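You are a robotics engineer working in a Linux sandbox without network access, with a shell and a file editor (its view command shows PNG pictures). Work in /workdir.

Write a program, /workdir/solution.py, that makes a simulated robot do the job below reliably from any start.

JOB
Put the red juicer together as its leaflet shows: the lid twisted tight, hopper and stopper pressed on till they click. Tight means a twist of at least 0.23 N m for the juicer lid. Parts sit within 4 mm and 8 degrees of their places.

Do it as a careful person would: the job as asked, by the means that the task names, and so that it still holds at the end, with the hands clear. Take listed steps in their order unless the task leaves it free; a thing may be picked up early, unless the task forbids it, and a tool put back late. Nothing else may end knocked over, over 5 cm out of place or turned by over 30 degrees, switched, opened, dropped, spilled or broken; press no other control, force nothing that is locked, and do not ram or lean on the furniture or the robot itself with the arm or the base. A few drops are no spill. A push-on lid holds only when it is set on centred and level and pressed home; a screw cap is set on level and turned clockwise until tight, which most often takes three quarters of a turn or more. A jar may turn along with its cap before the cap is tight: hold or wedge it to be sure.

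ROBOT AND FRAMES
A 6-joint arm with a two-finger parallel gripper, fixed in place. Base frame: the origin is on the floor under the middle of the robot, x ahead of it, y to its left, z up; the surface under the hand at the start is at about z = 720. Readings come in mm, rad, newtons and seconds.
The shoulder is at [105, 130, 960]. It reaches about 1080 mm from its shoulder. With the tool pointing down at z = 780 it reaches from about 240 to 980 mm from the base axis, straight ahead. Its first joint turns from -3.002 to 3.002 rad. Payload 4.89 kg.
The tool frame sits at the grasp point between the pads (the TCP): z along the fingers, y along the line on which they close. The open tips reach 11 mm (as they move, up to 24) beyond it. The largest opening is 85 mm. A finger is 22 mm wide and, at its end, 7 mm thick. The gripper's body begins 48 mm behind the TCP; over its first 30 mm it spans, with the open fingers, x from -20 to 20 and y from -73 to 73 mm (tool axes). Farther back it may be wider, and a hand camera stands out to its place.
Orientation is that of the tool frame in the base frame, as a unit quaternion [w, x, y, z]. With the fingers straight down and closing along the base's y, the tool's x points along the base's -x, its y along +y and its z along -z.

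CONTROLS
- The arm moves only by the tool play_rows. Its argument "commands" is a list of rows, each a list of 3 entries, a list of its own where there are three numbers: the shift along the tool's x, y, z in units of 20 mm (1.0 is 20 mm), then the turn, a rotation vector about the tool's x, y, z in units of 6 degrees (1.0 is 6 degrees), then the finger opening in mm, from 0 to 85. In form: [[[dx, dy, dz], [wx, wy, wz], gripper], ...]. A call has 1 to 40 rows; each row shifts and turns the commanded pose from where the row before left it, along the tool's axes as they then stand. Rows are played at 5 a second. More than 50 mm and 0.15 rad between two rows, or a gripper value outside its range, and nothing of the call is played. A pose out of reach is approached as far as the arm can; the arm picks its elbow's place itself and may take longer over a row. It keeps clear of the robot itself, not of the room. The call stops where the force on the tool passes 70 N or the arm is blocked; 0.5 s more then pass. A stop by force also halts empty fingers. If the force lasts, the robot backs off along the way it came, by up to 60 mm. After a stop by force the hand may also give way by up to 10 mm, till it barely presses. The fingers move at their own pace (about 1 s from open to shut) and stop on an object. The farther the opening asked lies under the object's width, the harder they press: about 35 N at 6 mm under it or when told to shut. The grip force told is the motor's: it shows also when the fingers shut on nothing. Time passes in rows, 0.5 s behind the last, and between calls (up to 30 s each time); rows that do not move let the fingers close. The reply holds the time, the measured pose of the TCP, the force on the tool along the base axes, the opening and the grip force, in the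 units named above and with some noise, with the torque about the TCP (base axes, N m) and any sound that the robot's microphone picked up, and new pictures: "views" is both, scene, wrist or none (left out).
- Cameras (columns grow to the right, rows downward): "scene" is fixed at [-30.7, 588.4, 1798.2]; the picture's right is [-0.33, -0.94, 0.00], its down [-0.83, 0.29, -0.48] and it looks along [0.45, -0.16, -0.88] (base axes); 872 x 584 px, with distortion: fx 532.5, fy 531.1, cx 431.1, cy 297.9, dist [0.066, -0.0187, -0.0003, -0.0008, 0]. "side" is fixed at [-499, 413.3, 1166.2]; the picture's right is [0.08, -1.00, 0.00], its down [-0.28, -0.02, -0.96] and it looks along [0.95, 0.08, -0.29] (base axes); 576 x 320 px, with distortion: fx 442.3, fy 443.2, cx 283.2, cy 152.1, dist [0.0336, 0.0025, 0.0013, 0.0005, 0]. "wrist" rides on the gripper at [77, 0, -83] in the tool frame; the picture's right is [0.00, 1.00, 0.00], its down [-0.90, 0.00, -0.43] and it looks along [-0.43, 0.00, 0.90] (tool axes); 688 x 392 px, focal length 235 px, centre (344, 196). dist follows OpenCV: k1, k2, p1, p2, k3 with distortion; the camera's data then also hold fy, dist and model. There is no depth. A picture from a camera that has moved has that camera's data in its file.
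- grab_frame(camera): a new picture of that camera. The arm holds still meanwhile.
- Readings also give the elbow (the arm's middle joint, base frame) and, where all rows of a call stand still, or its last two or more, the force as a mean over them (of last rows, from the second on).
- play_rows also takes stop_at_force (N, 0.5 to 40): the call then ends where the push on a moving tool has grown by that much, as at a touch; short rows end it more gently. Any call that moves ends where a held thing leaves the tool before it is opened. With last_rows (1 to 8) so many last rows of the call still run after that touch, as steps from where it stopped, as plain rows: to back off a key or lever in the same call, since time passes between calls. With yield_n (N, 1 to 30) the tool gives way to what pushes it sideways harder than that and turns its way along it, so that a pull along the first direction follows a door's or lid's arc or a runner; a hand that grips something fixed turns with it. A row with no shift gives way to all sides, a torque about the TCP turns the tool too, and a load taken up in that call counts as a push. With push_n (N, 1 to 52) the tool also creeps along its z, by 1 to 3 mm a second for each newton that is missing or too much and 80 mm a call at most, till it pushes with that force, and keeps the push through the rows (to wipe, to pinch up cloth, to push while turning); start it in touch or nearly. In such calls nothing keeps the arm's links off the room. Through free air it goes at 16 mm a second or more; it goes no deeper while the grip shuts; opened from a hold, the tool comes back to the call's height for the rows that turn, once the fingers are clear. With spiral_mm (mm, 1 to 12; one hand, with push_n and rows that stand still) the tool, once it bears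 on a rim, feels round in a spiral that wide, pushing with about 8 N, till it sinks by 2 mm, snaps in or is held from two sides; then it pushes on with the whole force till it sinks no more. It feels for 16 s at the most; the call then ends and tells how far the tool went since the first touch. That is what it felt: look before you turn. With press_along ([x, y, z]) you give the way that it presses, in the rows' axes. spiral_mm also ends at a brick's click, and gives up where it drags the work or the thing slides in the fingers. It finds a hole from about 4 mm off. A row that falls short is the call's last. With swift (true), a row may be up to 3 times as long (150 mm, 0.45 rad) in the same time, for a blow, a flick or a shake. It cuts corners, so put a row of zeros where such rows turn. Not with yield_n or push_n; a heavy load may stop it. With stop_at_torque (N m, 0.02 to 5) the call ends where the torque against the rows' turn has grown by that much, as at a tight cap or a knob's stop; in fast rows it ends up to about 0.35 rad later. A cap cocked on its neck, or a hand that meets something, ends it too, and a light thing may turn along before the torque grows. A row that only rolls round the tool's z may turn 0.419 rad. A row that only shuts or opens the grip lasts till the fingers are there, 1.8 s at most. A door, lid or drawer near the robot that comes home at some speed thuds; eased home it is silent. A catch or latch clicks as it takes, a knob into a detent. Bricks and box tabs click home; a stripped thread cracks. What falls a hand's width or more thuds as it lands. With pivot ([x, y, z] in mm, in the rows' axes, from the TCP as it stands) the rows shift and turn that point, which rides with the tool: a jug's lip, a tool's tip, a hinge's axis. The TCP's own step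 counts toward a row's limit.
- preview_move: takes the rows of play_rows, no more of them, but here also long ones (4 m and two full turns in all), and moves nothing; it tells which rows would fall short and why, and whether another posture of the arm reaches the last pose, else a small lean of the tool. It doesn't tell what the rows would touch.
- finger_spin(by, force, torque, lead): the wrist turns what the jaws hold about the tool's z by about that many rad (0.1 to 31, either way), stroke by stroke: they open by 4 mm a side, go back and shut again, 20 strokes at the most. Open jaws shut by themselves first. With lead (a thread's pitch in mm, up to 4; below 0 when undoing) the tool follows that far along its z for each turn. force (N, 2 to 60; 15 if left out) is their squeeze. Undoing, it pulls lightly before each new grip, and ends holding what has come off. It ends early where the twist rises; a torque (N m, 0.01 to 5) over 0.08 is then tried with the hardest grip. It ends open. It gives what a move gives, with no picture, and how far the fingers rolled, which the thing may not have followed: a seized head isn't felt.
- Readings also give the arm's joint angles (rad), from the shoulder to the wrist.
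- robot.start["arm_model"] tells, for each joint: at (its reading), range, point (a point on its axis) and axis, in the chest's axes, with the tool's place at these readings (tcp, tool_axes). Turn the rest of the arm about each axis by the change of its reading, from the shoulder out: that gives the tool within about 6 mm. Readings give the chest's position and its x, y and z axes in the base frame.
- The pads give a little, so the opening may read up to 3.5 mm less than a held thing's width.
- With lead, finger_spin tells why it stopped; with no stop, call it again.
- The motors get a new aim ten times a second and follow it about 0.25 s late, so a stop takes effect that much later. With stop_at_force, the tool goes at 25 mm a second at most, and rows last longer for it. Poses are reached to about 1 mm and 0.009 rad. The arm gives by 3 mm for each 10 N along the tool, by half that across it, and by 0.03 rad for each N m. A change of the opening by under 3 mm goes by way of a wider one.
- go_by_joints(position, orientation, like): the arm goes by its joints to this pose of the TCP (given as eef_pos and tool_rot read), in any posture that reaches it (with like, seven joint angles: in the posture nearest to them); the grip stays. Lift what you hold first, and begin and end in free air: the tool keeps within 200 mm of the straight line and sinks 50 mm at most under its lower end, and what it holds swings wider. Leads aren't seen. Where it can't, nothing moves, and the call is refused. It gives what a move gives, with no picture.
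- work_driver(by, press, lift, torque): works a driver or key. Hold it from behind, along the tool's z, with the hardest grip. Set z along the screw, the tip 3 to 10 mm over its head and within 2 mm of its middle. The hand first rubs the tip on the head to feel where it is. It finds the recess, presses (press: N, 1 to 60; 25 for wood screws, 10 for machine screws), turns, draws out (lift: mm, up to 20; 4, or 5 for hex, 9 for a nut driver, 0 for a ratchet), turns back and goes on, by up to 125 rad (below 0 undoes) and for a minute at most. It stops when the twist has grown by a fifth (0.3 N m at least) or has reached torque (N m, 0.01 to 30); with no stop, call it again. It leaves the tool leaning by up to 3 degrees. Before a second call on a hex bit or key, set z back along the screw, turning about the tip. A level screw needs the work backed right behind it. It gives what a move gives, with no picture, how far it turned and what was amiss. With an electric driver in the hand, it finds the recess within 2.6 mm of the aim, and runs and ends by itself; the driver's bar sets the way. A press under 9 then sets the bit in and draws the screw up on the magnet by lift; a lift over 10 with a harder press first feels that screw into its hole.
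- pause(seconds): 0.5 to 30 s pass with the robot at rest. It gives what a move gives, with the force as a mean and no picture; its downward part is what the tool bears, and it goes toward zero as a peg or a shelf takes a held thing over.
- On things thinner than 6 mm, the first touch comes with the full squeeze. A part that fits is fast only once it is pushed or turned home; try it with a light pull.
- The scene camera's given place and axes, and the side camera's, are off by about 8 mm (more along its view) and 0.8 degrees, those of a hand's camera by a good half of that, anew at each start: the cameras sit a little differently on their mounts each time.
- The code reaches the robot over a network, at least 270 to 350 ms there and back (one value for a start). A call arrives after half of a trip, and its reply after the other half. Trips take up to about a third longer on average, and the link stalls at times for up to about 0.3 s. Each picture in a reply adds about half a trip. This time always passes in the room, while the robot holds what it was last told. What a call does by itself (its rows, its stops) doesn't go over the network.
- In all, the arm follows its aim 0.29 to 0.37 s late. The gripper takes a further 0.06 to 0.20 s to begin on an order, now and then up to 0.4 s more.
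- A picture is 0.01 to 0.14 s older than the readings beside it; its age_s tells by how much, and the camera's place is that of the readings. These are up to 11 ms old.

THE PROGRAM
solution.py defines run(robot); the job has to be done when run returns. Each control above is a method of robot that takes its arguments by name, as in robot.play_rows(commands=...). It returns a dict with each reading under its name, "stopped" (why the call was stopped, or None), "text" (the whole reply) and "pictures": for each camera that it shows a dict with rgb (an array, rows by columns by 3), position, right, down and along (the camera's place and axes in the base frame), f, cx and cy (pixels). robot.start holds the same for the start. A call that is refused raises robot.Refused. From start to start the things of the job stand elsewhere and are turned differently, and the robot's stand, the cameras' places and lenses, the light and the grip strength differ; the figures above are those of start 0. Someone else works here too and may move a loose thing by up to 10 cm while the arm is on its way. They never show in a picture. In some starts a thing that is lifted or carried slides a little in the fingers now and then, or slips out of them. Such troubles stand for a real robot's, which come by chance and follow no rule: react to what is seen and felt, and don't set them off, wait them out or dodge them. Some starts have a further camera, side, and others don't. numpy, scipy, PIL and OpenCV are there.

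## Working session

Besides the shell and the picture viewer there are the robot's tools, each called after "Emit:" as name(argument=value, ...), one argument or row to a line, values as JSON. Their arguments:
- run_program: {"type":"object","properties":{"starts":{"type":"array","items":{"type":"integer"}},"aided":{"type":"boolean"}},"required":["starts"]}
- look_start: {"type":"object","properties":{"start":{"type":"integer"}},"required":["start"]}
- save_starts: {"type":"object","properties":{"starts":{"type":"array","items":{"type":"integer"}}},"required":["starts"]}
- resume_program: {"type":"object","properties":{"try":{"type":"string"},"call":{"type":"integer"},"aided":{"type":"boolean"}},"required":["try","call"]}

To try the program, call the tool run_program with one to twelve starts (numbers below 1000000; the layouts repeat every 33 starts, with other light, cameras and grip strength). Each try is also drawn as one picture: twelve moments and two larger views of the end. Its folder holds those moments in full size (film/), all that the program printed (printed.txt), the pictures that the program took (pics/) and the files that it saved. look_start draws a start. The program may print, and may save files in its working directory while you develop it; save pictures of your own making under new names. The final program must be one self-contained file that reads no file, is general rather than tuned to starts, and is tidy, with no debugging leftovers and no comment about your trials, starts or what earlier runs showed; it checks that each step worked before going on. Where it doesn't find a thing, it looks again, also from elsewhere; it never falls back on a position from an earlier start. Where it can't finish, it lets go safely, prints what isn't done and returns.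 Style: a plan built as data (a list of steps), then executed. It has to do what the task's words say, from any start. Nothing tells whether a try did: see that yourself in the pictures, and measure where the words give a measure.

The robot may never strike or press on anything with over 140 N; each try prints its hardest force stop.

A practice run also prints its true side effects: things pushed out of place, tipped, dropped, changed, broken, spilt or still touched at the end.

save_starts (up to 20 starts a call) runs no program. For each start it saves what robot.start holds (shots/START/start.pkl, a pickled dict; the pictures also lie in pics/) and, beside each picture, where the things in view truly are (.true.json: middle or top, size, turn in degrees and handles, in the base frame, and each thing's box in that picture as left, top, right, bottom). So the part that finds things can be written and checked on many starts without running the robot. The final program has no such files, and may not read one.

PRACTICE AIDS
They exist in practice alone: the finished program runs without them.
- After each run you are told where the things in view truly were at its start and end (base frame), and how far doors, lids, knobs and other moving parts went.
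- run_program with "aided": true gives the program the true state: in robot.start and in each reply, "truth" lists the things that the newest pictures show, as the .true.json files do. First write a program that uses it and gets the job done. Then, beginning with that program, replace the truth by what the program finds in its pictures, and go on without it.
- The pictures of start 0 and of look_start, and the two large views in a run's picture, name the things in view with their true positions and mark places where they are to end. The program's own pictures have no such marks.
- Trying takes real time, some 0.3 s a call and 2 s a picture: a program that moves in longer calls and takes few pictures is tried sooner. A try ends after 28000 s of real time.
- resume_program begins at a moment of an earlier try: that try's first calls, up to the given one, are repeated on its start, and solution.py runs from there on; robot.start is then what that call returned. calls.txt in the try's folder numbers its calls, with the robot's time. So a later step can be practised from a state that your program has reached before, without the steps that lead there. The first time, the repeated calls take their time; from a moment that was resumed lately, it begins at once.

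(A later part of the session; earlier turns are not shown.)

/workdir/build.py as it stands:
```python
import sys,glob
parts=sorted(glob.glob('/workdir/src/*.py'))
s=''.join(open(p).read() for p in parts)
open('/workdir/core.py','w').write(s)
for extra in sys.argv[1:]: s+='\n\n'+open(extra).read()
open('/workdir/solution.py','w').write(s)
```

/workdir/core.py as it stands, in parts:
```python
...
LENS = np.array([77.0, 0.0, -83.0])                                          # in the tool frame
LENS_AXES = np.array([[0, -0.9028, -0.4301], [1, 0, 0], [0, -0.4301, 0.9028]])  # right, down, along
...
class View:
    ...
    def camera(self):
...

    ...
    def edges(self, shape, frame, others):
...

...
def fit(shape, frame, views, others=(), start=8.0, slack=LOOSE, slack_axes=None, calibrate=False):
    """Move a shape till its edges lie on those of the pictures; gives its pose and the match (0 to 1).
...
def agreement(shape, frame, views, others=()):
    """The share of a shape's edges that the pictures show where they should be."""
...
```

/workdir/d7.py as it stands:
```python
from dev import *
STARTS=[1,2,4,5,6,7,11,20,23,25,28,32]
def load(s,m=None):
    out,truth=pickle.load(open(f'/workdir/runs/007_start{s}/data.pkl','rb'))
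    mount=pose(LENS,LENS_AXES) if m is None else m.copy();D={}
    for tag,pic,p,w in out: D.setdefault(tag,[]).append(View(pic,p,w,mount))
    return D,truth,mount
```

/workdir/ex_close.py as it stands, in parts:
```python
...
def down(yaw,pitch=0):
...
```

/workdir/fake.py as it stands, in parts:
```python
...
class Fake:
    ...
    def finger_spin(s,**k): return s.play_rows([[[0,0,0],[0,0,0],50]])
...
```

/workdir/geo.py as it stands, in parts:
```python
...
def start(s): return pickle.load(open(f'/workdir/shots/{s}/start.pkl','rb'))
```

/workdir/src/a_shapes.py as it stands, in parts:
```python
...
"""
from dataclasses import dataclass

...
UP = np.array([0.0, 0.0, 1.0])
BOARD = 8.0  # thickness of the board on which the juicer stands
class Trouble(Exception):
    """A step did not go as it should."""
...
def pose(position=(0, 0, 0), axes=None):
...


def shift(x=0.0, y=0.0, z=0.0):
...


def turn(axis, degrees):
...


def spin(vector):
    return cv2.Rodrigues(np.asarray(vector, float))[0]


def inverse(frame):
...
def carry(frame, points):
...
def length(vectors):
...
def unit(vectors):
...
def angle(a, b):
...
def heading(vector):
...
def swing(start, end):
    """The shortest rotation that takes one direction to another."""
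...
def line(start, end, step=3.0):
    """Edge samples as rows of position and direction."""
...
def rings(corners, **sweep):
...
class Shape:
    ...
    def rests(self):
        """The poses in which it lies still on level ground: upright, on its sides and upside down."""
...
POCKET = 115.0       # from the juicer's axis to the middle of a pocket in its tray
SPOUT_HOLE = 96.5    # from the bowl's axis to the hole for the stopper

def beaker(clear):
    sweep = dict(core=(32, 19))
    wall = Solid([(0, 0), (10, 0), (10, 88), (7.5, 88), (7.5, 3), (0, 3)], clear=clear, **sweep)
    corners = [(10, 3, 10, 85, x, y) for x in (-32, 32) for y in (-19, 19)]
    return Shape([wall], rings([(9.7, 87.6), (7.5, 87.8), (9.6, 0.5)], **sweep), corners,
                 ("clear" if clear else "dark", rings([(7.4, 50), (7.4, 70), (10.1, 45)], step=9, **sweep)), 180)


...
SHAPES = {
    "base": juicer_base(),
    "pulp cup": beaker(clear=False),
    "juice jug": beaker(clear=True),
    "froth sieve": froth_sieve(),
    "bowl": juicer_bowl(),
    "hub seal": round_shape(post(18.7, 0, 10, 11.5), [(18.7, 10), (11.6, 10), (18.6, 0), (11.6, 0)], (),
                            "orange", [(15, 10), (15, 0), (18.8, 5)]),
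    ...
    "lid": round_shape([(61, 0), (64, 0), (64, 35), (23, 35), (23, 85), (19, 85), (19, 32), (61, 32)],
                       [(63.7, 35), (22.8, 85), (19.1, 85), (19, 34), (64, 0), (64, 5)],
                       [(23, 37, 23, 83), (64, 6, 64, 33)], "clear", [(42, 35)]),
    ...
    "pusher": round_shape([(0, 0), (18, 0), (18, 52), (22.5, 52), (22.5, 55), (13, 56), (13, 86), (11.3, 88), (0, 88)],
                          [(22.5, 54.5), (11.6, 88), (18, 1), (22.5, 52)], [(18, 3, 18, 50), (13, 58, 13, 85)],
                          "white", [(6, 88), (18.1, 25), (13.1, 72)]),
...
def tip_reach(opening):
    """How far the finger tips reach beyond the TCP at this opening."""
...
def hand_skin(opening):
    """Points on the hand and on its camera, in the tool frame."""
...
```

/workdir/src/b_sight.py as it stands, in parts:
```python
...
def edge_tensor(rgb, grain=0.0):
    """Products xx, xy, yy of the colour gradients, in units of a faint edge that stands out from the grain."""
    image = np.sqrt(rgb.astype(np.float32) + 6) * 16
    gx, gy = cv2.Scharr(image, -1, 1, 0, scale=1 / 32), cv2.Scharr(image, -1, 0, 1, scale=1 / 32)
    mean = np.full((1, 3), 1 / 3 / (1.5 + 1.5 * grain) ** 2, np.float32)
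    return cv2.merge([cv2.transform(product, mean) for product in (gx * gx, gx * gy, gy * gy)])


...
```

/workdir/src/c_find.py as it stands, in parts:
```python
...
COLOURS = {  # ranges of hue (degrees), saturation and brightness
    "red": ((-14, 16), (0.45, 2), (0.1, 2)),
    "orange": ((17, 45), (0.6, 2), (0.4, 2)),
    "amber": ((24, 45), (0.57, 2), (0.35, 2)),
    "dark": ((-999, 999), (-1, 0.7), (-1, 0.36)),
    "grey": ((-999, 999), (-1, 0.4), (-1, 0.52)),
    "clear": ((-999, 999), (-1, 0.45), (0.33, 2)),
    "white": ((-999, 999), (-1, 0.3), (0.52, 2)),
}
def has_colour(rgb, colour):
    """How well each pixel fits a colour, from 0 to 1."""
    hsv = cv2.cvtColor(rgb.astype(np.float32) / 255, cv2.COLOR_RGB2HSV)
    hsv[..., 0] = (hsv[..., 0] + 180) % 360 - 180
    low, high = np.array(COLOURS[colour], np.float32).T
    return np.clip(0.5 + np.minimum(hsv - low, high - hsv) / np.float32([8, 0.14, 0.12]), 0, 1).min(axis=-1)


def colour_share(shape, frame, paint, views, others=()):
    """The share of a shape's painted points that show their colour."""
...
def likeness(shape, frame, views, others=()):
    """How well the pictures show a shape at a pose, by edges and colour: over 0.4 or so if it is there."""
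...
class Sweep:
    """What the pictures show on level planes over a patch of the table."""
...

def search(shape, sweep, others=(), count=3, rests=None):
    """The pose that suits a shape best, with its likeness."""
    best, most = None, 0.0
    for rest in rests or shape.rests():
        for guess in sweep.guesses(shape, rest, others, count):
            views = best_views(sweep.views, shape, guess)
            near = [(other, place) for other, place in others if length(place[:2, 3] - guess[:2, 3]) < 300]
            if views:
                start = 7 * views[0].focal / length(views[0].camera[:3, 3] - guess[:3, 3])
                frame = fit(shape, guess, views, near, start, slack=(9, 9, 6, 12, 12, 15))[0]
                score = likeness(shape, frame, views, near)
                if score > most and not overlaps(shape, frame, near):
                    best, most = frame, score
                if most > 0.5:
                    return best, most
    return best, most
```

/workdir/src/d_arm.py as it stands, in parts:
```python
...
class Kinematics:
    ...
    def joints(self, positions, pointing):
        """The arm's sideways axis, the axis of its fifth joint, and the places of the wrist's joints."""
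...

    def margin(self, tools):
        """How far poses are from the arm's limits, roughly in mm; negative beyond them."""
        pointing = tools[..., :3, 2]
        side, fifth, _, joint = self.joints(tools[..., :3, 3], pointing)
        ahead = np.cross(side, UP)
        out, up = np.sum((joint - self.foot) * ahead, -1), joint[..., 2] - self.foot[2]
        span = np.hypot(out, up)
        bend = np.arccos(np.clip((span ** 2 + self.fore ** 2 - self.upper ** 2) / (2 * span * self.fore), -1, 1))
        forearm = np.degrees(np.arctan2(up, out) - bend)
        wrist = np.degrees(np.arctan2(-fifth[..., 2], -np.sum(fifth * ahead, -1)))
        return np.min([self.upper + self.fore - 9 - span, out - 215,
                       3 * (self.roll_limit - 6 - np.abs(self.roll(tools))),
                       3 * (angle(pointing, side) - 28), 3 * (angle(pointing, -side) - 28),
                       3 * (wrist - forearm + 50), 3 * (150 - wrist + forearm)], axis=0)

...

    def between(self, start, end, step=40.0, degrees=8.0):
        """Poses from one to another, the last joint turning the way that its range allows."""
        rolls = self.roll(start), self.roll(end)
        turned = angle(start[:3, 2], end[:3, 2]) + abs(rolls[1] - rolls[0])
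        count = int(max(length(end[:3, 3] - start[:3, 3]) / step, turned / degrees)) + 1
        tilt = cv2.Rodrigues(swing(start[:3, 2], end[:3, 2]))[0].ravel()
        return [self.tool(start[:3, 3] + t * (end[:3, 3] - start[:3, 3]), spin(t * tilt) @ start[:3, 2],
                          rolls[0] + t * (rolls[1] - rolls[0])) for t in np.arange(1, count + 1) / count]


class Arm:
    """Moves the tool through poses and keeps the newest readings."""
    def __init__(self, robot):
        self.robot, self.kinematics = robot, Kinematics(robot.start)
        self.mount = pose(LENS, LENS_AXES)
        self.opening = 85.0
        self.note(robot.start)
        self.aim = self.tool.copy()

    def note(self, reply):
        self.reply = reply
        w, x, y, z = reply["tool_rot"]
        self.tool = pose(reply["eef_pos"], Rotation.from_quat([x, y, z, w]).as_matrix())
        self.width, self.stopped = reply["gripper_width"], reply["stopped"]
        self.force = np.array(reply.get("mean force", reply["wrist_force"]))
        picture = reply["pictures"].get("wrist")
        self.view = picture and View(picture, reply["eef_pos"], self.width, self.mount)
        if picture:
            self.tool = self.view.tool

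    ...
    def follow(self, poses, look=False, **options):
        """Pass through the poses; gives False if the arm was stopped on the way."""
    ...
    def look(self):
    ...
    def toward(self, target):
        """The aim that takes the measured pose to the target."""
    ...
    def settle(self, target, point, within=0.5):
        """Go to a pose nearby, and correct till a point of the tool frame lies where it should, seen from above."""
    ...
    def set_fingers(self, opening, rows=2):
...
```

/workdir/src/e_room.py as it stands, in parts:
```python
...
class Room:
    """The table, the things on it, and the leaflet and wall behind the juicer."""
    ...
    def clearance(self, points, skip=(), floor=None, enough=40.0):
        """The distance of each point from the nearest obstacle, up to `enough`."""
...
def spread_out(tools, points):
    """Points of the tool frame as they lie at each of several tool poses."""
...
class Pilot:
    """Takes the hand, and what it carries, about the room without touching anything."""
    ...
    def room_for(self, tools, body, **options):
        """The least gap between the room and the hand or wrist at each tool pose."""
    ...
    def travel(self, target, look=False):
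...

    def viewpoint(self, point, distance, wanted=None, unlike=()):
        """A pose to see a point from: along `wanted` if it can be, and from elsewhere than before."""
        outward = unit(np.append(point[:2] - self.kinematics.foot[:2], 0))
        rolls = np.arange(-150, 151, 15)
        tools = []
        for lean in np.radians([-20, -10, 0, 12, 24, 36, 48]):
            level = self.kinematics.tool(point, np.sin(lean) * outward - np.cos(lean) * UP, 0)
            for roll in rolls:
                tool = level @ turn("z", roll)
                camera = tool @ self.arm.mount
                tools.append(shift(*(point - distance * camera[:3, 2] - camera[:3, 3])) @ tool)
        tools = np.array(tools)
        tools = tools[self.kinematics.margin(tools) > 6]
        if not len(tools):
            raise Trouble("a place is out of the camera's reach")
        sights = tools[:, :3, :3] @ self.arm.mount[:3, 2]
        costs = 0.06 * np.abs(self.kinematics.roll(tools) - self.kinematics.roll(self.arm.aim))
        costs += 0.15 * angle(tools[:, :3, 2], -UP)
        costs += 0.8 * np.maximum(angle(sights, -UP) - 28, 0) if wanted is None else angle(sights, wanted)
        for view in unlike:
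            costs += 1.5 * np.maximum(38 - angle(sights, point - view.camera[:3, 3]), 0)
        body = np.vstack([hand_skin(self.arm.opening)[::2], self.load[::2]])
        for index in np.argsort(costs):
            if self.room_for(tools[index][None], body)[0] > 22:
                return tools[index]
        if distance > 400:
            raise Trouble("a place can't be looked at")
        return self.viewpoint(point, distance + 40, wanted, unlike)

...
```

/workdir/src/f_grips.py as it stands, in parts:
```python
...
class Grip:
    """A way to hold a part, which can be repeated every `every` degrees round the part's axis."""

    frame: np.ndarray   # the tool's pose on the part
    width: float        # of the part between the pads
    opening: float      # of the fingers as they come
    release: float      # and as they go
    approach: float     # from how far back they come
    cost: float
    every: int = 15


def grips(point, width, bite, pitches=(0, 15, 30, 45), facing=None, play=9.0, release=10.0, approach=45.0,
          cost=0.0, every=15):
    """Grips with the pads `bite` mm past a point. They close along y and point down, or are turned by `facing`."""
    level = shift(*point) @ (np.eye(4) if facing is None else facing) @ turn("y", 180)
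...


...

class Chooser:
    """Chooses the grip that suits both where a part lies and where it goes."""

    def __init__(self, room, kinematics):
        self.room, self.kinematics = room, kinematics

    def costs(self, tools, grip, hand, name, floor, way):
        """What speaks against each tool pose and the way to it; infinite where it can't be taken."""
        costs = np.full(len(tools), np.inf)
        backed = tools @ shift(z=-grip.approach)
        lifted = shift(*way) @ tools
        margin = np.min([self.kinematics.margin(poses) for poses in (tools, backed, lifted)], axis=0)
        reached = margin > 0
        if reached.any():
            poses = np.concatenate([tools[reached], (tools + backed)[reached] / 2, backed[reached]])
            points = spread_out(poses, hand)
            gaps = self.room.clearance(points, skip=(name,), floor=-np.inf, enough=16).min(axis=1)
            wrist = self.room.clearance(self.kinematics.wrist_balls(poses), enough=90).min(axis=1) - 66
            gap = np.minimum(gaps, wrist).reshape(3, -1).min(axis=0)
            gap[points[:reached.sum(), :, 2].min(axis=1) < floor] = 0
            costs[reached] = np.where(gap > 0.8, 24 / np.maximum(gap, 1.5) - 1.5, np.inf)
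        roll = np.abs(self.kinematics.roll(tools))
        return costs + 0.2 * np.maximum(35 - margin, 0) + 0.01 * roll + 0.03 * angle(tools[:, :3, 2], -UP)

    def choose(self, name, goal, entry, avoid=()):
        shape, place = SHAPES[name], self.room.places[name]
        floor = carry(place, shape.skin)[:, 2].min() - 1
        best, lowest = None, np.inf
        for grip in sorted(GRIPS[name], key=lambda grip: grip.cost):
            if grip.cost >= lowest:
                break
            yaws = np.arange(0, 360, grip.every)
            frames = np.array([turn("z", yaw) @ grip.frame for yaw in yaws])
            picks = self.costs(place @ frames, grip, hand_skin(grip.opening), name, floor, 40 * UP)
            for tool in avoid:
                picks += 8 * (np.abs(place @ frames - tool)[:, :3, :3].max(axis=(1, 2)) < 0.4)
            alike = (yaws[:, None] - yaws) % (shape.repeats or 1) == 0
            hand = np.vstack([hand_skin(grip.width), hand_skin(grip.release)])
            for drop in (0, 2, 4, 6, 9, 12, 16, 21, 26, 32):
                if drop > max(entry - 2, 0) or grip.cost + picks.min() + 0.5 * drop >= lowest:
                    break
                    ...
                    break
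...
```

View /workdir/v/a.png

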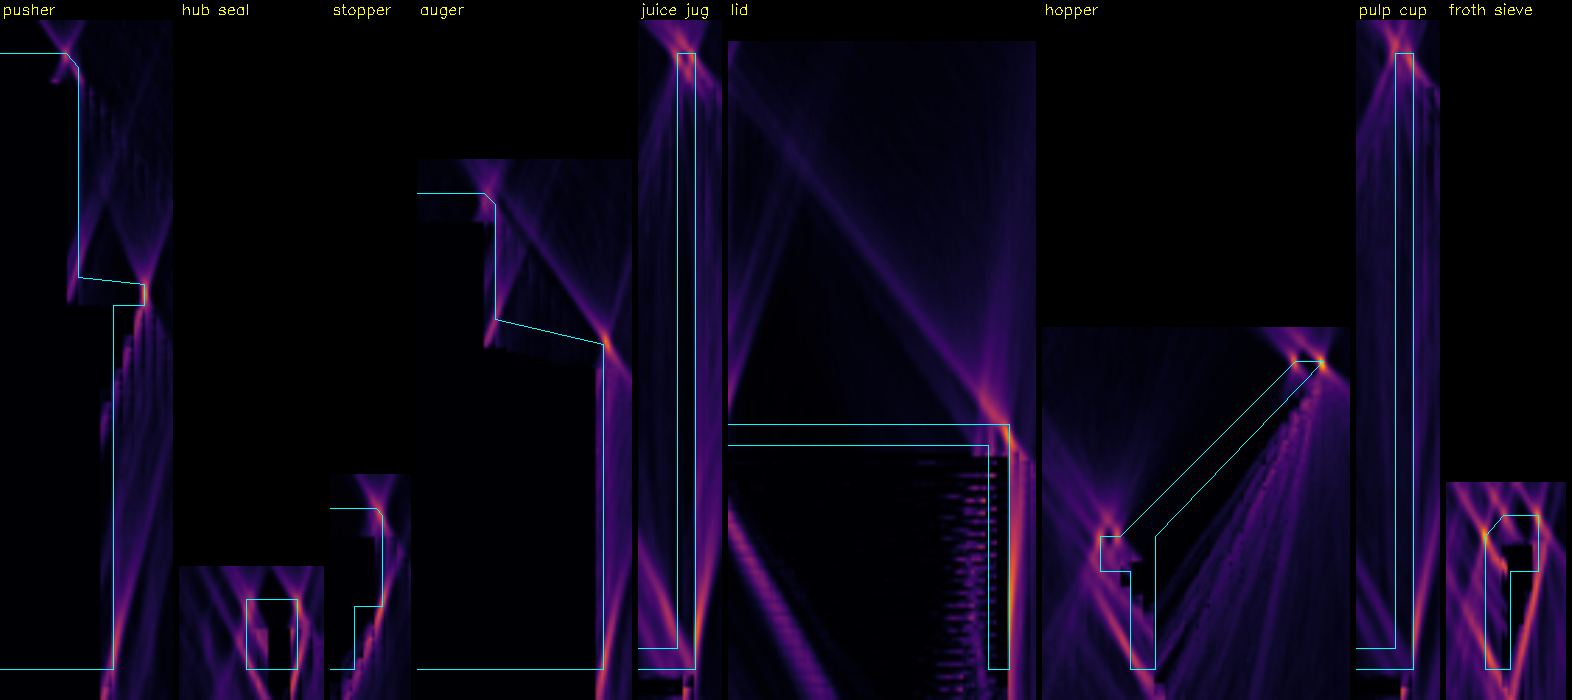

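```bash
cd /workdir && python3 - <<'EOF'
p='/workdir/src/a_shapes.py';s=open(p).read()
s=s.replace("[(22.5, 54.5), (11.6, 88), (18, 1), (22.5, 52)]","[(22.7, 53.6), (11.4, 87.8), (17.8, 0.7), (18, 52)]")
s=s.replace("[(18.7, 10), (11.6, 10), (18.6, 0), (11.6, 0)]","[(18.7, 9.6), (11.5, 9.6), (18.7, 0.4), (11.5, 0.4)]")
s=s.replace("[(63.7, 35), (22.8, 85)","[(63.7, 34.4), (22.8, 85)")
s=s.replace("rings([(9.7, 87.6), (7.5, 87.8), (9.6, 0.5)]","rings([(9.6, 87.6), (7.4, 87.8), (9.3, 0.5)]")
open(p,'w').write(s)
p='/workdir/src/b_sight.py';s=open(p).read()
s=s.replace("    image = np.sqrt(rgb.astype(np.float32) + 6) * 16\n","    image = rgb.astype(np.float32)\n    image = 13 * np.sqrt(image + 6) - 7 * np.sqrt(259 - image)\n")
open(p,'w').write(s)
p='/workdir/src/c_find.py';s=open(p).read()
s=s.replace('"orange": ((17, 45), (0.6, 2), (0.4, 2)),','"orange": ((17, 58), (0.6, 2), (0.3, 2)),').replace('"amber": ((24, 45), (0.57, 2), (0.35, 2)),','"amber": ((24, 52), (0.57, 2), (0.25, 2)),')
s=s.replace('"white": ((-999, 999), (-1, 0.3), (0.52, 2)),','"white": ((-999, 999), (-1, 0.33), (0.3, 2)),').replace('(-1, 0.45), (0.33, 2)),','(-1, 0.45), (0.27, 2)),')
s=s.replace("    low, high = np.array(COLOURS","    hsv[..., 1] *= 1 + 10 * np.maximum(hsv[..., 2] - 0.92, 0)  # bright light bleaches\n    low, high = np.array(COLOURS")
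open(p,'w').write(s)
EOF
python3 build.py;(python3 t5.py 1 2 4 5 6 7 & python3 t5.py 11 20 23 25 28 32; wait); python3 t6.py | grep close
```

```text
11  hub s:0.42,d2,t8/26 17
20  pushe:0.41,d1,t83/85 24
23  16
25  wiper:0.37,d3,t3/8 pushe:0.41,d0,t87/85 34
28  10
32  hub s:0.33,d359,t86/0!! wiper:0.35,d4,t2/7 pushe:0.19,d413,t84/85!! 24
1  pushe:0.20,d93,t84/0!! 15
2  wiper:0.38,d4,t3/8 pushe:0.26,d10,t87/85!! 34
4  hoppe:0.35,d2,t10/16 20
5  hoppe:0.42,d3,t13/17 pushe:0.25,d7,t84/85!! 28
6  18
7  10
   close 437.5,283.0,720.0 y-0.0 t0.4 0.47 0.4689504565568235
   close 669.9,574.9,737.5 y26.9 t84.7 0.42 0.42022747687393763
   close 451.8,366.2,737.9 y-148.4 t85.4 0.49 0.49049421748084254
   close 743.5,524.2,738.6 y52.3 t86.3 0.54 0.5403536698956366
   close 262.1,487.0,739.7 y163.6 t86.7 0.54 0.5358427465096883
   close 748.3,644.5,737.6 y40.2 t86.3 0.6 0.5968123023951137
   close 594.8,206.9,719.3 y0.1 t1.9 0.63 0.6294300239781465
   close 615.9,255.0,719.3 y0.0 t4.2 0.59 0.5940533556419235
   close 99.8,862.3,727.4 y0.2 t7.8 0.6 0.5960560880145046
```

```bash
cd /workdir && python3 - <<'EOF'
p='src/d_arm.py';s=open(p).read()
a=s.index("    def margin(self, tools):");b=s.index("    def between(self")
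s=s[:a]+'''    def forearm(self, side, joint):
        """The arm's forward direction, its stretch from shoulder to wrist, and the forearm's slope."""
        ahead = np.cross(side, UP)
        out, up = np.sum((joint - self.foot) * ahead, -1), joint[..., 2] - self.foot[2]
        span = np.hypot(out, up)
        bend = np.arccos(np.clip((span ** 2 + self.fore ** 2 - self.upper ** 2) / (2 * span * self.fore), -1, 1))
        return ahead, out, span, np.arctan2(up, out) - bend

    def margin(self, tools):
        """How far poses are from the arm's limits, roughly in mm; negative beyond them."""
        pointing = tools[..., :3, 2]
        side, fifth, _, joint = self.joints(tools[..., :3, 3], pointing)
        ahead, out, span, slope = self.forearm(side, joint)
        wrist = np.degrees(np.arctan2(-fifth[..., 2], -np.sum(fifth * ahead, -1)) - slope)
        return np.min([self.upper + self.fore - 9 - span, out - 215,
                       3 * (self.roll_limit - 6 - np.abs(self.roll(tools))),
                       3 * (angle(pointing, side) - 28), 3 * (angle(pointing, -side) - 28),
                       3 * (wrist + 50), 3 * (150 - wrist)], axis=0)

    def balls(self, tools):
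        """Centres of balls, about 62 mm in radius, that hold the wrist and the forearm."""
        side, _, centre, joint = self.joints(tools[..., :3, 3], tools[..., :3, 2])
        ahead, _, _, slope = self.forearm(side, joint)
        back = -np.cos(slope)[..., None] * ahead - np.sin(slope)[..., None] * UP
        return np.stack([centre, centre + 40 * tools[..., :3, 2], joint, joint - 65 * side,
                         *(joint - 130 * side + distance * back for distance in (0, 70, 140, 210))], -2)

'''+s[b:]
s=s.replace('''        self.opening = 85.0
''','''        self.opening, self.clicked = 85.0, False
''')
s=s.replace('''        self.reply = reply
''','''        self.reply = reply
        self.clicked |= "snap" in reply["text"] or "click" in reply["text"]
''')
s=s.replace('''        self.force = np.array(reply.get("mean force", reply["wrist_force"]))
''','')
s+='''
    def push(self, way, force, **options):
        """Bear on something, along a direction of the base frame."""
        self.follow([self.aim] * 8, push_n=force, press_along=(way @ self.aim[:3, :3]).tolist(), **options)

    def twist(self, torque):
        """Screw on what stands between the fingers; gives the angle turned and whether the torque was reached."""
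        self.note(self.robot.finger_spin(by=8, force=30, torque=torque, lead=3))
        self.aim, self.opening = self.tool.copy(), self.width
        return self.reply.get("fingers rolled", 0), "torque" in (self.stopped or "")
'''
open(p,'w').write(s)
for p in ('src/e_room.py','src/f_grips.py'):
    s=open(p).read().replace('wrist_balls','balls');open(p,'w').write(s)
p='src/c_find.py';s=open(p).read()
s=s.replace('''(0.3, 2)),
}''','''(0.3, 2)),
    "print": ((-999, 999), (-1, 0.33), (0.6, 2)),
}''')
open(p,'w').write(s)
p='src/a_shapes.py';s=open(p).read()
s=s.replace('''

def beaker(''','''LABELS = np.vstack([line((side * 100, y, 9), (side * 140, y, 9)) for side in (-1, 1) for y in (-53, -50, -47)])


def beaker(''',1)
open(p,'w').write(s)

p='src/f_grips.py';s=open(p).read()
a=s.index("def grips(");b=s.index("class Chooser")
s=s[:a]+'''def grips(point, width, bite, pitches=(0, 15, 30, 45, 60, 75, 90), facing=np.eye(4), play=9.0, release=10.0,
          cost=0.0, every=15):
    """Grips with the pads `bite` mm past a point. They close along y and point down, or are turned by `facing`."""
    level = shift(*point) @ facing @ turn("y", 180)
    flips = (0, 180) if point[0] or point[1] else (0,)
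    return [Grip(level @ turn("y", pitch) @ turn("z", flip) @ shift(z=bite - tip_reach(width)), width,
                 width + 2 * play, width + release, cost + 0.12 * abs(pitch), every)
            for pitch in sorted({*pitches, *(-p for p in pitches)}) for flip in flips]


def box_grips(height, bite, wall):
    """Grips across a box of 84 by 58 mm, and pinches of its short and long walls."""
    return (grips((0, 0, height), 58, bite, play=10, every=180)
            + grips((42 - wall / 2, 0, height), wall, bite, facing=turn("z", 90), cost=4, every=180)
            + grips((0, 29 - wall / 2, height), wall, bite, cost=4, every=180))


APPROACH = 48.0  # from how far back the fingers come
GRIPS = {
    "pulp cup": box_grips(77, 11, 2.5),
    "juice jug": box_grips(77, 11, 2.5),
    "froth sieve": box_grips(19, 5, 7.5),
    "bowl": grips((0, 57.5, 57), 4, 11),
    "hub seal": grips((0, 0, 9), 37.4, 3.5, (0, 8, 20, 40, 60), play=7, release=2.6),
    "wiper frame": grips((0, 50.9, 49), 6, 3.5),
    "strainer": grips((0, 47.5, 69), 13.5, 4.5),
    "auger": grips((0, 0, 60), 26, 7, (0, 10)) + grips((0, 0, 62), 26, 5, (20, 30, 45, 60, 75), cost=1),
    "lid": grips((0, 0, 70), 46, 12),
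    "hopper": grips((0, 43, 38), 4, 9, (0, 20, 40, 60), facing=turn("x", -45)),
    "pusher": grips((0, 0, 76), 26, 10),
    "stopper": grips((0, 0, 19), 18.6, 5, (0, 12, 24, 36, 48, 60, 75), play=7, release=8),
}


@dataclass
class Seat:
    """Where a part is to go."""

    frame: np.ndarray
    entry: float = 0.0   # how far above that it first meets what takes it
    drop: float = 0.0    # how far above that the fingers have to let go
    repeats: int = 0     # every how many degrees the part may be turned there; 0 if at will


'''+'''class Chooser:
    """Chooses the grip that suits both where a part lies and where it goes."""

    def __init__(self, room, kinematics):
        self.room, self.kinematics = room, kinematics

    def costs(self, tools, hand, name, floor, rise):
        """What speaks against each tool pose and the way to it; infinite where it can't be taken."""
        costs = np.full(len(tools), np.inf)
        backed = tools @ shift(z=-APPROACH)
        margin = np.min([self.kinematics.margin(poses) for poses in (tools, backed, shift(z=rise) @ tools)], axis=0)
        usable = (margin > 0) & (spread_out(tools, hand)[..., 2].min(axis=1) > floor)
        if usable.any():
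            poses = np.concatenate([tools[usable], (tools + backed)[usable] / 2, backed[usable]])
            gaps = self.room.clearance(spread_out(poses, hand), skip=(name,), floor=-np.inf, enough=16).min(axis=1)
            arm = self.room.clearance(self.kinematics.balls(poses), enough=90).min(axis=1) - 64
            gap = np.minimum(gaps, arm).reshape(3, -1).min(axis=0)
            costs[usable] = np.where(gap > 0.8, 24 / np.maximum(gap, 1.5) - 1.5, np.inf)
        roll = np.abs(self.kinematics.roll(tools))
        return costs + 0.2 * np.maximum(35 - margin, 0) + 0.01 * roll + 0.03 * angle(tools[:, :3, 2], -UP)

    def placings(self, name, grip, frames, seat):
        """For each of the tool's poses on a part, the cost of setting it down so, and the drop that this needs."""
        hand = np.vstack([hand_skin(grip.width), hand_skin(grip.release)])
        costs, drops = np.full(len(frames), np.inf), np.zeros(len(frames))
        for drop in seat.drop + np.array([0, 2, 4, 6, 9, 12, 16, 21, 26, 32]):
            left = np.isinf(costs)
            if not left.any() or drop > max(seat.entry - 2, seat.drop):
                break
            tools = shift(z=drop) @ seat.frame @ frames[left]
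            costs[left] = 0.5 * self.costs(tools, hand, name, self.room.board + 1, seat.entry + 16 - drop) + 0.4 * drop
            drops[left] = drop
        return costs, drops

    def turned(self, name, grip, on_part, seat):
        """The seat, turned and with a drop to suit the way that a part is held; None if there is none."""
        yaws = np.arange(0, 360, seat.repeats or 15)
        spins = np.array([inverse(seat.frame) @ about(seat.frame, yaw) for yaw in yaws])
        costs, drops = self.placings(name, grip, spins @ on_part, seat)
        best = np.argmin(costs + 0.01 * np.minimum(yaws, 360 - yaws))
        if np.isfinite(costs[best]):
            return costs[best], replace(seat, frame=seat.frame @ spins[best], drop=drops[best])
        return np.inf, None

    def choose(self, name, seat, avoid=()):
        """The best grip, the tool's pose on the part, and the seat to suit; None if there is none."""
        shape, place = SHAPES[name], self.room.places[name]
        floor = carry(place, shape.skin)[:, 2].min() - 1
        free = not seat.repeats and angle(seat.frame[:3, 2], UP) < 5
        best, lowest = None, np.inf
        for grip in sorted(GRIPS[name], key=lambda grip: grip.cost):
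            if grip.cost >= lowest:
                break
            frames = np.array([turn("z", yaw) @ grip.frame for yaw in range(0, 360, grip.every)])
            picks = grip.cost + self.costs(place @ frames, hand_skin(grip.opening), name, floor, 40)
            for tool in avoid:
                picks += 8 * (np.abs(place @ frames - tool)[:, :3, :3].max(axis=(1, 2)) < 0.4)
            for index in np.argsort(picks)[:1 if free else None]:
                if picks[index] < lowest:
                    cost, suited = self.turned(name, grip, frames[index], seat)
                    if picks[index] + cost < lowest:
                        best, lowest = (grip, frames[index], suited), picks[index] + cost
        return best
'''
s=s.replace('''    approach: float     # from how far back they come
''','')
open(p,'w').write(s)
p='src/a_shapes.py';s=open(p).read()
s=s.replace("from dataclasses import dataclass","from dataclasses import dataclass, replace")
s=s.replace('''def spin(vector):''','''def about(frame, degrees):
    """A pose turned about the vertical through its origin."""
    return pose(frame[:3, 3], turn("z", degrees)[:3, :3] @ frame[:3, :3])


def spin(vector):''')
open(p,'w').write(s)
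EOF
cat > src/g_eyes.py <<'EOF'


# ---------------------------------------------------------------- looking

SURE = 0.36  # the likeness from which a thing counts as seen


def levelled(shape, frame):
    """The pose stood exactly upright, about the shape's middle."""
    middle = carry(frame, shape.middle)
    return pose(middle, swing(frame[:3, 2], UP) @ frame[:3, :3]) @ shift(*-shape.middle)


class Eyes:
    """Keeps the room's list of what stands where true, with the hand camera."""

    def __init__(self, pilot):
        self.pilot, self.arm, self.room = pilot, pilot.arm, pilot.room

    def find_base(self):
        """Find the juicer's base, and measure on it how the camera sits on the hand."""
        shape, views = SHAPES["base"], [self.arm.view]
        for azimuth, distance in ((20, 560), (45, 600), (-10, 560), (30, 700), (65, 560), (-35, 560), (5, 700)):
            position = carry(turn("z", azimuth), (distance, 0, self.room.board + 400))
            views.append(self.pilot.travel(self.pilot.kinematics.tool(position, -UP, 0), look=True))
            sweep = Sweep(views, shift(560, 200, self.room.board), (420, 680))
            frame, score = search(shape, sweep, rests=[np.eye(4)], start=12)
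            if score > 0.25 and len(views) > 2 and self.calibrate(levelled(shape, frame)):
                return
        raise Trouble("the juicer's base is nowhere to be seen")

    def calibrate(self, frame):
        shape, level = SHAPES["base"], (30, 30, 10, 0.01, 0.01, 10)
        self.room.places["base"] = frame
        outward = unit(np.append(frame[:2, 3], 0))
        across = np.cross(UP, outward)
        sights = [(0.15, -0.5, 270), (0.05, 0, 330), (0.8, 0, 250), (0.15, 0.5, 270), (-0.4, 0.3, 240)]
        views = [self.pilot.look_at(carry(frame, (0, 0, 90)), distance, out * outward + side * across - UP)
                 for out, side, distance in sights]
        frame = max((frame, frame @ turn("z", 180)),
                    key=lambda turned: colour_share(shape, turned, ("print", LABELS), views))
        frame, score = fit(shape, frame, views, start=14, slack=level, calibrate=True)
        if score < 0.45:
            self.arm.mount[:] = pose(LENS, LENS_AXES)
            del self.room.places["base"]
            return False
        self.room.places["base"], self.room.board = frame, frame[2, 3]
        return True

    def known(self, but=None):
        return [(SHAPES[name], place) for name, place in self.room.places.items() if name != but]

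    def survey(self, names, distance=320, columns=4, rows=2):
        """Look over the whole table for the things named, then closely at each one in doubt."""
        base, views = self.room.places["base"], []
        for row, behind in enumerate(np.linspace(-170, 110, rows)):
            for along in np.linspace(-430, 430, columns)[::(-1) ** row]:
                views.append(self.pilot.look_at(carry(base, (along, behind, 0)), distance, -UP, above=230))
        sweep = Sweep(views, base @ shift(0, -40, -BOARD / 2), (630, 340))
        doubtful = {}
        for name in names:
            frame, score = search(SHAPES[name], sweep, self.known())
            if score > 0.45:
                self.room.places[name] = frame
            else:
                doubtful[name] = score
        for name in sorted(doubtful, key=doubtful.get, reverse=True):
            wrong = []
            for _ in range(3):
                frame, _ = search(SHAPES[name], sweep, self.known() + wrong, count=5)
                if frame is None or self.search_round(name, carry(frame, SHAPES[name].middle), 200):
                    break
                wrong.append((SHAPES["stopper"], frame))

    def search_round(self, name, point, distance, views=None):
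        """Search for a thing round a point, in the given views or in new ones; gives whether it was found."""
        if views is None:
            views = [self.pilot.look_at(point, distance, above=130)]
            views.append(self.pilot.look_at(point, distance, unlike=views, above=130))
        sweep = Sweep(views, shift(*point[:2], self.room.board - BOARD / 2), (0.85 * distance, 0.85 * distance))
        frame, score = search(SHAPES[name], sweep, self.known(but=name))
        if score > SURE:
            self.room.places[name] = frame
        return score > SURE

    def measure(self, name, views, start=6.0):
        """Fit a thing anew to these views; gives its likeness. It counts as upright unless they show otherwise."""
        shape, others = SHAPES[name], self.room.others(name)
        frame, score = fit(shape, self.room.places[name], views, others, start)
        if angle(frame[:3, 2], UP) < 14:
            level, level_score = fit(shape, levelled(shape, frame), views, others, 2, (9, 9, 9, 0.02, 0.02, 9))
            frame = level if level_score > 0.94 * score else frame
        score = likeness(shape, frame, views, others)
        if score > SURE:
            self.room.places[name] = frame
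        return score

    def inspect(self, name):
        """Two close views of the place where a thing is thought to be."""
        shape = SHAPES[name]
        middle, self.arm.opening = carry(self.room.places[name], shape.middle), 85.0
        first = self.pilot.look_at(middle, 130 + shape.reach, shows=name)
        return [first, self.pilot.look_at(middle, 130 + shape.reach, unlike=[first], shows=name)]

    def locate(self, name):
        """Find a thing where it was last seen, near there or anywhere; gives close views of it."""
        surveys = [(320, 4, 2), (250, 6, 3)]
        for _ in range(6):
            if name in self.room.places:
                views = self.inspect(name)
                if self.measure(name, views) > SURE:
                    return views
                point = carry(self.room.places.pop(name), SHAPES[name].middle)
                if self.search_round(name, point, 180, views) or self.search_round(name, point, 300):
                    continue
            if not surveys:
                break
            self.survey([name], *surveys.pop(0))
        raise Trouble(f"the {name} is nowhere to be seen")
EOF
cat > src/h_job.py <<'EOF'


# ---------------------------------------------------------------- handling parts

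class Hand:
    """Picks parts up, carries them and sets them down."""

    def __init__(self, eyes, chooser):
        self.eyes, self.chooser = eyes, chooser
        self.pilot, self.arm, self.room = eyes.pilot, eyes.arm, eyes.room
        self.name = self.grip = self.held = None   # what is held, how, and its pose in the tool frame
        self.failed = []                           # tool poses at which a grip has failed

    def pick(self, name, grip, on_part, views):
        arm, shape = self.arm, SHAPES[name]
        arm.opening = grip.opening
        view = self.pilot.travel(self.room.places[name] @ on_part @ shift(z=-APPROACH), look=True)
        self.eyes.measure(name, [*views, view], start=2)
        self.expect(name, view)
        target = self.room.places[name] @ on_part
        if arm.follow([arm.toward(target @ shift(z=-9))], stop_at_force=6):
            arm.follow([arm.toward(target)], look=True, stop_at_force=6)
        self.expect(name, arm.view or arm.look())
        if length(arm.tool[:3, 3] - target[:3, 3]) > 4:
            self.failed.append(target)
            raise Trouble(f"the fingers met something on their way to the {name}")
        arm.set_fingers(0, 4)
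        if abs(arm.width - grip.width) > 3.2:
            self.failed.append(target)
            arm.set_fingers(grip.opening, 3)
            raise Trouble(f"the fingers missed the {name}")
        self.name, self.grip = name, grip
        self.held = inverse(arm.tool) @ self.room.places.pop(name)
        self.usual = 0.0
        arm.follow([shift(z=10) @ arm.aim, shift(z=35) @ arm.aim], look=True)
        self.remeasure()

    def expect(self, name, view):
        shape, others = SHAPES[name], self.room.others(name)
        place = self.room.places[name]
        if fit(shape, place, [view], others, 2, (0.3,) * 6)[1] < 0.22:
            raise Trouble(f"the {name} is no longer where it was")

    def holds(self):
        return self.name is not None and self.arm.width > max(self.grip.width - 5, 1.5)

    def remeasure(self):
        """Measure how the part sits in the fingers, where it may have slid."""
        if not self.holds():
            raise Trouble(f"the {self.name} has slipped out")
        shape, tool, views = SHAPES[self.name], self.arm.tool, [self.arm.view]
        others = [(other, place) for other, place in self.eyes.known() if length(place[:2, 3] - tool[:2, 3]) < 200]
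        frame, score = fit(shape, tool @ self.held, views, others, 3, (3, 1.5, 3, 2, 3, 2), tool[:3, :3])
        if score < max(0.85 * self.usual, 0.4):
            pads = tool @ shift(z=tip_reach(self.arm.width) - 8)
            for sunk in (0, 6, 12):
                for swung in (-24, -12, 0, 12, 24):
                    guess = shift(z=-sunk) @ pads @ turn("y", swung) @ inverse(pads) @ tool @ self.held
                    slid, slid_score = fit(shape, guess, views, others, 6, (6, 2, 6, 4, 8, 3), tool[:3, :3])
                    if slid_score > score + 0.03:
                        frame, score = slid, slid_score
        self.usual = max(self.usual, score)
        self.held = inverse(tool) @ frame
        self.pilot.load = carry(self.held, shape.skin)

    def height(self, seat):
        return (self.arm.tool @ self.held)[2, 3] - seat.frame[2, 3]

    def over(self, seat, height):
        return shift(z=height) @ seat.frame @ inverse(self.held)

    def bring(self, seat):
        """Carry the part over its seat; gives the seat as it suits the way the part is then held."""
        for _ in range(4):
            before = self.held
            suited = self.chooser.turned(self.name, self.grip, inverse(self.held), seat)[1]
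            if suited is None:
                break
            self.pilot.travel(self.over(suited, seat.entry + 16), look=True)
            self.remeasure()
            if length(carry(before, SHAPES[self.name].skin) - self.pilot.load).max() < 4:
                return suited
            seat = replace(seat, frame=suited.frame)
        raise Trouble(f"the {self.name} sits badly in the fingers")

    def lower(self, seat):
        """Set the part into its seat by touch; where it bears on a rim, feel round for the way in."""
        arm = self.arm
        for _ in range(3):
            arm.settle(self.over(seat, seat.entry + 3), self.held[:3, 3])
            end = seat.drop - (4 if seat.drop < 3 else 1)
            free = arm.follow([arm.toward(self.over(seat, end))], look=True, stop_at_force=5)
            self.remeasure()
            if self.height(seat) > seat.drop + 3.5 and not free:
                arm.push(-UP, 10, spiral_mm=4)
                arm.look()
                self.remeasure()
            if self.height(seat) < seat.drop + 3.5:
                if free and seat.drop:
                    arm.settle(self.over(seat, end), self.held[:3, 3], within=1.0)
                return
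            arm.follow([shift(z=seat.entry + 8 - self.height(seat)) @ arm.aim], look=True)
            self.remeasure()
        raise Trouble(f"the {self.name} does not go into its place")

    def let_go(self):
        self.room.places[self.name] = self.arm.tool @ self.held
        self.arm.set_fingers(self.grip.release, 3)
        self.forget()
        self.withdraw()

    def forget(self):
        self.name, self.pilot.load = None, np.zeros((0, 3))

    def withdraw(self):
        """Draw the empty fingers back till they can open wide."""
        arm, hand = self.arm, hand_skin(85)
        poses = [arm.aim @ shift(z=-distance) for distance in range(15, 100, 15)]
        poses = [tool for tool in poses if self.pilot.kinematics.margin(tool) > -5] or poses[:1]
        gaps = self.room.clearance(spread_out(np.array(poses), hand), enough=10).min(axis=1)
        arm.follow([poses[np.argmax(gaps + 0.01 * (np.arange(len(poses)) > 1))]], stop_at_force=12)
        arm.opening = 85.0


# ---------------------------------------------------------------- the job

TWIST = 0.35  # N m; the lid has to take 0.23


@dataclass
class Step:
    part: str
    onto: str
    at: tuple          # where the part's foot ends, in the frame of what takes it
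    entry: float       # how far above that the two first meet
    drop: float = 0.0  # how far above that the fingers let go at the least
    finish: str = ""


PLAN = [
    Step("pulp cup", "base", (-POCKET, 0, 10), entry=4),
    Step("juice jug", "base", (POCKET, 0, 10), entry=4),
    Step("froth sieve", "juice jug", (0, 0, 76), entry=13),
    Step("bowl", "base", (0, 0, 135), entry=40),
    Step("hub seal", "bowl", (0, 0, 5), entry=11, drop=8),
    Step("wiper frame", "bowl", (0, 0, 4.5), entry=64, drop=18),
    Step("strainer", "bowl", (0, 0, 5), entry=63),
    Step("auger", "bowl", (0, 0, 16), entry=64),
    Step("lid", "bowl", (0, 0, 57), entry=12, finish="twist"),
    Step("hopper", "lid", (0, 0, 71.5), entry=14, finish="press"),
    Step("pusher", "hopper", (0, 0, -31), entry=50),
    Step("stopper", "bowl", (SPOUT_HOLE, 0, 10.5), entry=8, finish="press"),
]


class Fitter:
    """Carries out the steps of the plan."""

    def __init__(self, robot):
        self.arm, self.room = Arm(robot), Room()
        self.pilot = Pilot(self.arm, self.room)
        self.eyes, self.chooser = Eyes(self.pilot), Chooser(self.room, self.arm.kinematics)
        self.hand = Hand(self.eyes, self.chooser)

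    def seat(self, step):
        onto = levelled(SHAPES[step.onto], self.room.places[step.onto])
        return Seat(onto @ shift(*step.at), step.entry, step.drop, SHAPES[step.part].repeats)

    def prepare(self):
        """Find everything, and bring forward the parts that the growing juicer would shut in."""
        self.eyes.find_base()
        self.eyes.survey([name for name in SHAPES if name != "base"])
        for step in PLAN:
            if step.part not in self.room.places:
                self.eyes.locate(step.part)
        now, shut_in = dict(self.room.places), []
        for step in PLAN:
            seat = self.seat(step)
            if self.room.places[step.part][:2, 3] @ unit(now["base"][:2, 3]) > length(now["base"][:2, 3]) - 100:
                shut_in += [] if self.chooser.choose(step.part, seat) else [step.part]
            self.room.places[step.part] = seat.frame
        self.room.places = now
        for name in shut_in:
            self.persist(lambda: self.set_aside(name, self.eyes.locate(name)))

    def spare_seats(self, name):
        """Free places on the board before the juicer, with the part upright or else on its side."""
        shape, base = SHAPES[name], self.room.places["base"]
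        spots = np.array([carry(base, (along, -195 + shape.radius + behind, 0))
                          for along in range(-400, 401, 20) for behind in (5, 25, 45, 65)])
        gaps = self.room.clearance(spots + 12 * UP, skip=(name,), floor=-np.inf, enough=shape.radius + 80)
        worth = gaps - 0.1 * np.abs(length(spots[:, :2]) - 620)
        chosen = []
        for index in np.argsort(-worth):
            if gaps[index] > shape.radius + 15 and all(length(spots[index] - spot) > 90 for spot in chosen):
                chosen.append(spots[index])
        upside_down = angle(self.room.places[name][:3, 2], UP) > 115 if name in self.room.places else False
        for rest in shape.rests()[:-1 if upside_down else 1]:
            for spot in chosen[:3]:
                yield Seat(shift(*spot) @ shift(*-carry(rest, shape.middle)[:2]) @ rest, entry=2)

    def set_aside(self, name, views):
        """Stand a part where it can be gripped better."""
        for seat in self.spare_seats(name):
            if choice := self.chooser.choose(name, seat, self.hand.failed):
                return self.move(name, choice, views, seat)
        raise Trouble(f"the {name} can't be gripped where it lies")

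    def move(self, name, choice, views, seat):
        grip, on_part, suited = choice
        self.hand.pick(name, grip, on_part, views)
        self.hand.lower(self.hand.bring(replace(seat, frame=suited.frame)))
        self.hand.let_go()

    def sits(self, step):
        """Whether the part, as last measured, lies in its seat."""
        shape, seat = SHAPES[step.part], self.seat(step)
        error = inverse(seat.frame) @ self.room.places[step.part]
        off = carry(error, shape.middle) - shape.middle
        turned = (heading(error[:3, 0]) + shape.repeats / 2) % shape.repeats - shape.repeats / 2 if shape.repeats else 0
        return length(off[:2]) < 3.6 and abs(off[2]) < 3.5 and angle(error[:3, 2], UP) < 5 and abs(turned) < 6

    def carry_out(self, step):
        name = step.part
        views = self.eyes.locate(name)
        if not self.sits(step):
            if name == "stopper":
                self.aim_at_spout()
            for _ in range(2):
                if choice := self.chooser.choose(name, self.seat(step), self.hand.failed):
                    break
                self.set_aside(name, views)
                views = self.eyes.locate(name)
            if not choice:
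                raise Trouble(f"no grip on the {name} suits its place")
            self.arm.clicked = False
            self.move(name, choice, views, self.seat(step))
            self.room.places[name] = self.nearest_seat(step)
            self.eyes.locate(name)
        if step.finish == "press" and not self.arm.clicked:
            self.press(step)
        if not self.sits(step):
            raise Trouble(f"the {name} does not sit in its place")
        if step.finish == "twist":
            self.twist(step)

    def nearest_seat(self, step):
        """The seat's pose, turned as the part was when it was let go."""
        frame = self.seat(step).frame
        return about(frame, heading(self.room.places[step.part][:3, 0]) - heading(frame[:3, 0]))

    def aim_at_spout(self):
        """Measure anew how the bowl is turned, which the lid's twist may have changed."""
        shape, bowl = SHAPES["bowl"], self.room.places["bowl"]
        hole = carry(bowl, (SPOUT_HOLE, 0, 18))
        views = [self.pilot.look_at(hole, 150, -bowl[:3, :3] @ (0.5, side, 1)) for side in (-0.3, 0.3)]
        spout = replace(shape, edges=shape.edges[shape.edges[:, 0] > 66], flanks=())
        frame, score = fit(spout, bowl, views, self.room.others("bowl"), 5, (2, 2, 1, 0.02, 0.02, 2))
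        if score > 0.25:
            self.room.places["bowl"] = frame

    def twist(self, step):
        arm, lid = self.arm, self.room.places[step.part]
        arm.opening = 64.0
        tool = arm.kinematics.tool(carry(lid, (0, 0, 58 + tip_reach(46))), -UP, -60)
        self.pilot.travel(tool @ shift(z=-APPROACH))
        arm.follow([arm.toward(tool @ shift(z=-5))], stop_at_force=6)
        arm.settle(tool, (0, 0, 0), within=0.7)
        tight = any(arm.twist(TWIST)[1] for _ in range(3)) and arm.twist(TWIST)[1]
        self.hand.withdraw()
        self.eyes.locate(step.part)
        if not (tight and self.sits(step)):
            raise Trouble(f"the {step.part} is not tight")

    def press(self, step):
        """Press on a part from above, ever harder, till it clicks."""
        arm, shape, place = self.arm, SHAPES[step.part], self.room.places[step.part]
        if length(place[:2, 3] - self.seat(step).frame[:2, 3]) > 4 or angle(place[:3, 2], UP) > 8:
            return
        wide = shape.radius > 40
        arm.opening = 85.0 if wide else 0.0
        top = carry(place, (0, 0, shape.height))
        leans = [0] if wide else [12, 24, 36]
        tools = np.array([shift(*top) @ turn("z", yaw) @ turn("y", 180 + lean) @ shift(z=-tip_reach(arm.opening))
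                          for lean in leans for yaw in range(0, 360, 15)])
        costs = self.chooser.costs(shift(z=2) @ tools, hand_skin(arm.opening), step.part, self.room.board, 25)
        if np.isinf(costs.min()):
            raise Trouble(f"the {step.part} can't be reached for pressing")
        self.pilot.travel(shift(z=25) @ tools[costs.argmin()])
        arm.follow([arm.toward(shift(z=-4) @ tools[costs.argmin()])], stop_at_force=4)
        for force in (12, 20, 30):
            if not arm.clicked:
                arm.push(-UP, force)
        arm.follow([shift(z=30) @ arm.aim])
        self.hand.withdraw()
        self.eyes.locate(step.part)

    def recover(self):
        """Get the hand empty and clear after a mishap."""
        hand = self.hand
        if hand.holds():
            self.arm.follow([shift(z=10) @ self.arm.aim], look=True)
            hand.remeasure()
            for seat in self.spare_seats(hand.name):
                if self.chooser.turned(hand.name, hand.grip, inverse(hand.held), seat)[1]:
                    hand.lower(hand.bring(seat))
                    return hand.let_go()
            raise Trouble(f"there is no place to put the {hand.name} down")
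        if hand.name:
            name, below = hand.name, (self.arm.tool @ hand.held)[:3, 3] * (1, 1, 0) + self.room.board * UP
            hand.forget()
            hand.withdraw()
            self.eyes.search_round(name, below, 320)
        else:
            hand.withdraw()

    def persist(self, action, tries=5):
        """Do something, and after a mishap tidy up and do it again."""
        for left in range(tries - 1, -1, -1):
            try:
                return action()
            except Trouble as trouble:
                print(trouble)
                for _ in range(3):
                    try:
                        self.recover()
                        break
                    except Trouble as further:
                        print(further)
                if not left or self.hand.name:
                    raise

    def retire(self):
        """Take the hand up and away from the juicer."""
        self.pilot.travel(self.arm.kinematics.tool(np.array([450, 0, self.room.board + 380]), -UP, 0))


def run(robot):
    fitter, left = Fitter(robot), list(PLAN)
    try:
        fitter.prepare()
        while left:
            fitter.persist(lambda: fitter.carry_out(left[0]))
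            left.pop(0)
    except Trouble:
        print("Not done:", ", ".join(step.part for step in left))
    else:
        print("The juicer is put together.")
    fitter.retire()
EOF
python3 - <<'EOF'
p='/workdir/src/c_find.py';s=open(p).read()
s=s.replace("count=3, rests=None):","count=3, rests=None, start=7.0):").replace("                start = 7 * views[0].focal","                pixels = start * views[0].focal").replace("views, near, start, slack","views, near, pixels, slack")
open(p,'w').write(s)
p='/workdir/src/e_room.py';s=open(p).read()
a=s.index("    def viewpoint(")
s=s[:a]+'''    def viewpoint(self, point, distance, wanted=None, unlike=(), above=0.0, shows=None):
        """A pose to see a point from, with the hand at least so far `above` the board.

        The camera looks along `wanted` if it can, from elsewhere than in the views `unlike`, and
        past whatever might hide the thing that it `shows`.
        """
        outward = unit(np.append(point[:2] - self.kinematics.foot[:2], 0))
        tools = np.array([self.kinematics.tool(point, np.sin(lean) * outward - np.cos(lean) * UP, roll)
                          for lean in np.radians([-20, -10, 0, 12, 24, 36, 48]) for roll in range(-150, 151, 15)])
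        cameras = tools @ self.arm.mount
        tools[:, :3, 3] += point - distance * cameras[:, :3, 2] - cameras[:, :3, 3]
        tools[:, 2, 3] = np.maximum(tools[:, 2, 3], self.room.board + above)
        tools = tools[self.kinematics.margin(tools) > 6]
        cameras = tools @ self.arm.mount
        sights = cameras[:, :3, 2]
        costs = 0.06 * np.abs(self.kinematics.roll(tools) - self.kinematics.roll(self.arm.aim))
        costs += 0.15 * angle(tools[:, :3, 2], -UP)
        costs += 0.8 * np.maximum(angle(sights, -UP) - 28, 0) if wanted is None else angle(sights, wanted)
        for view in unlike:
            costs += 1.5 * np.maximum(38 - angle(sights, point - view.camera[:3, 3]), 0)
        if shows:
            top = carry(self.room.places[shows], SHAPES[shows].edges[::8, :3])
            top = top[top[:, 2] >= np.median(top[:, 2]) - 1]
            rays = top[:, None] + np.linspace(0.03, 1, 24)[:, None] * (cameras[:, None, None, :3, 3] - top[:, None])
            blocked = self.room.clearance(rays, skip=(shows,), floor=-np.inf, enough=3).min(axis=-1) < 2
            costs += 60 * blocked.mean(axis=1)
        body = np.vstack([hand_skin(self.arm.opening)[::2], self.load[::2]])
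        for index in np.argsort(costs):
            if self.room_for(tools[index][None], body)[0] > 22:
                return tools[index]
        if distance > 400:
            raise Trouble("a place can't be looked at")
        return self.viewpoint(point, distance + 40, wanted, unlike, above, shows)

    def look_at(self, point, distance, wanted=None, **options):
        return self.travel(self.viewpoint(np.array(point, float), distance, wanted, **options), look=True)
'''
open(p,'w').write(s)
EOF
cat > dbg.py <<'EOF'
import pickle,time,os,traceback,builtins
LOG=open('log.txt','w');SHOTS=[];VIEWS={};SPY=[None]
def log(*a): builtins.print(*a,file=LOG,flush=True)
def print(*a): log('!!!',*a);builtins.print(f'#{SPY[0].n}',*a)
def desc(T): return 'None' if T is None else f"{T[0,3]:.1f},{T[1,3]:.1f},{T[2,3]:.1f} y{heading(T[:3,0]):.0f} t{angle(T[:3,2],UP):.1f}"
def rel(A,B):
    D=inverse(A)@B;return f"{np.round(D[:3,3],1).tolist()} r{np.round(Rotation.from_matrix(D[:3,:3]).as_rotvec(degrees=True),1).tolist()}".replace(' ','')
class Spy:
    def __init__(s,robot): s.r=robot;s.start=robot.start;s.n=0
    def __getattr__(s,k):
        def f(**a):
            r=getattr(s.r,k)(**a);s.n+=1
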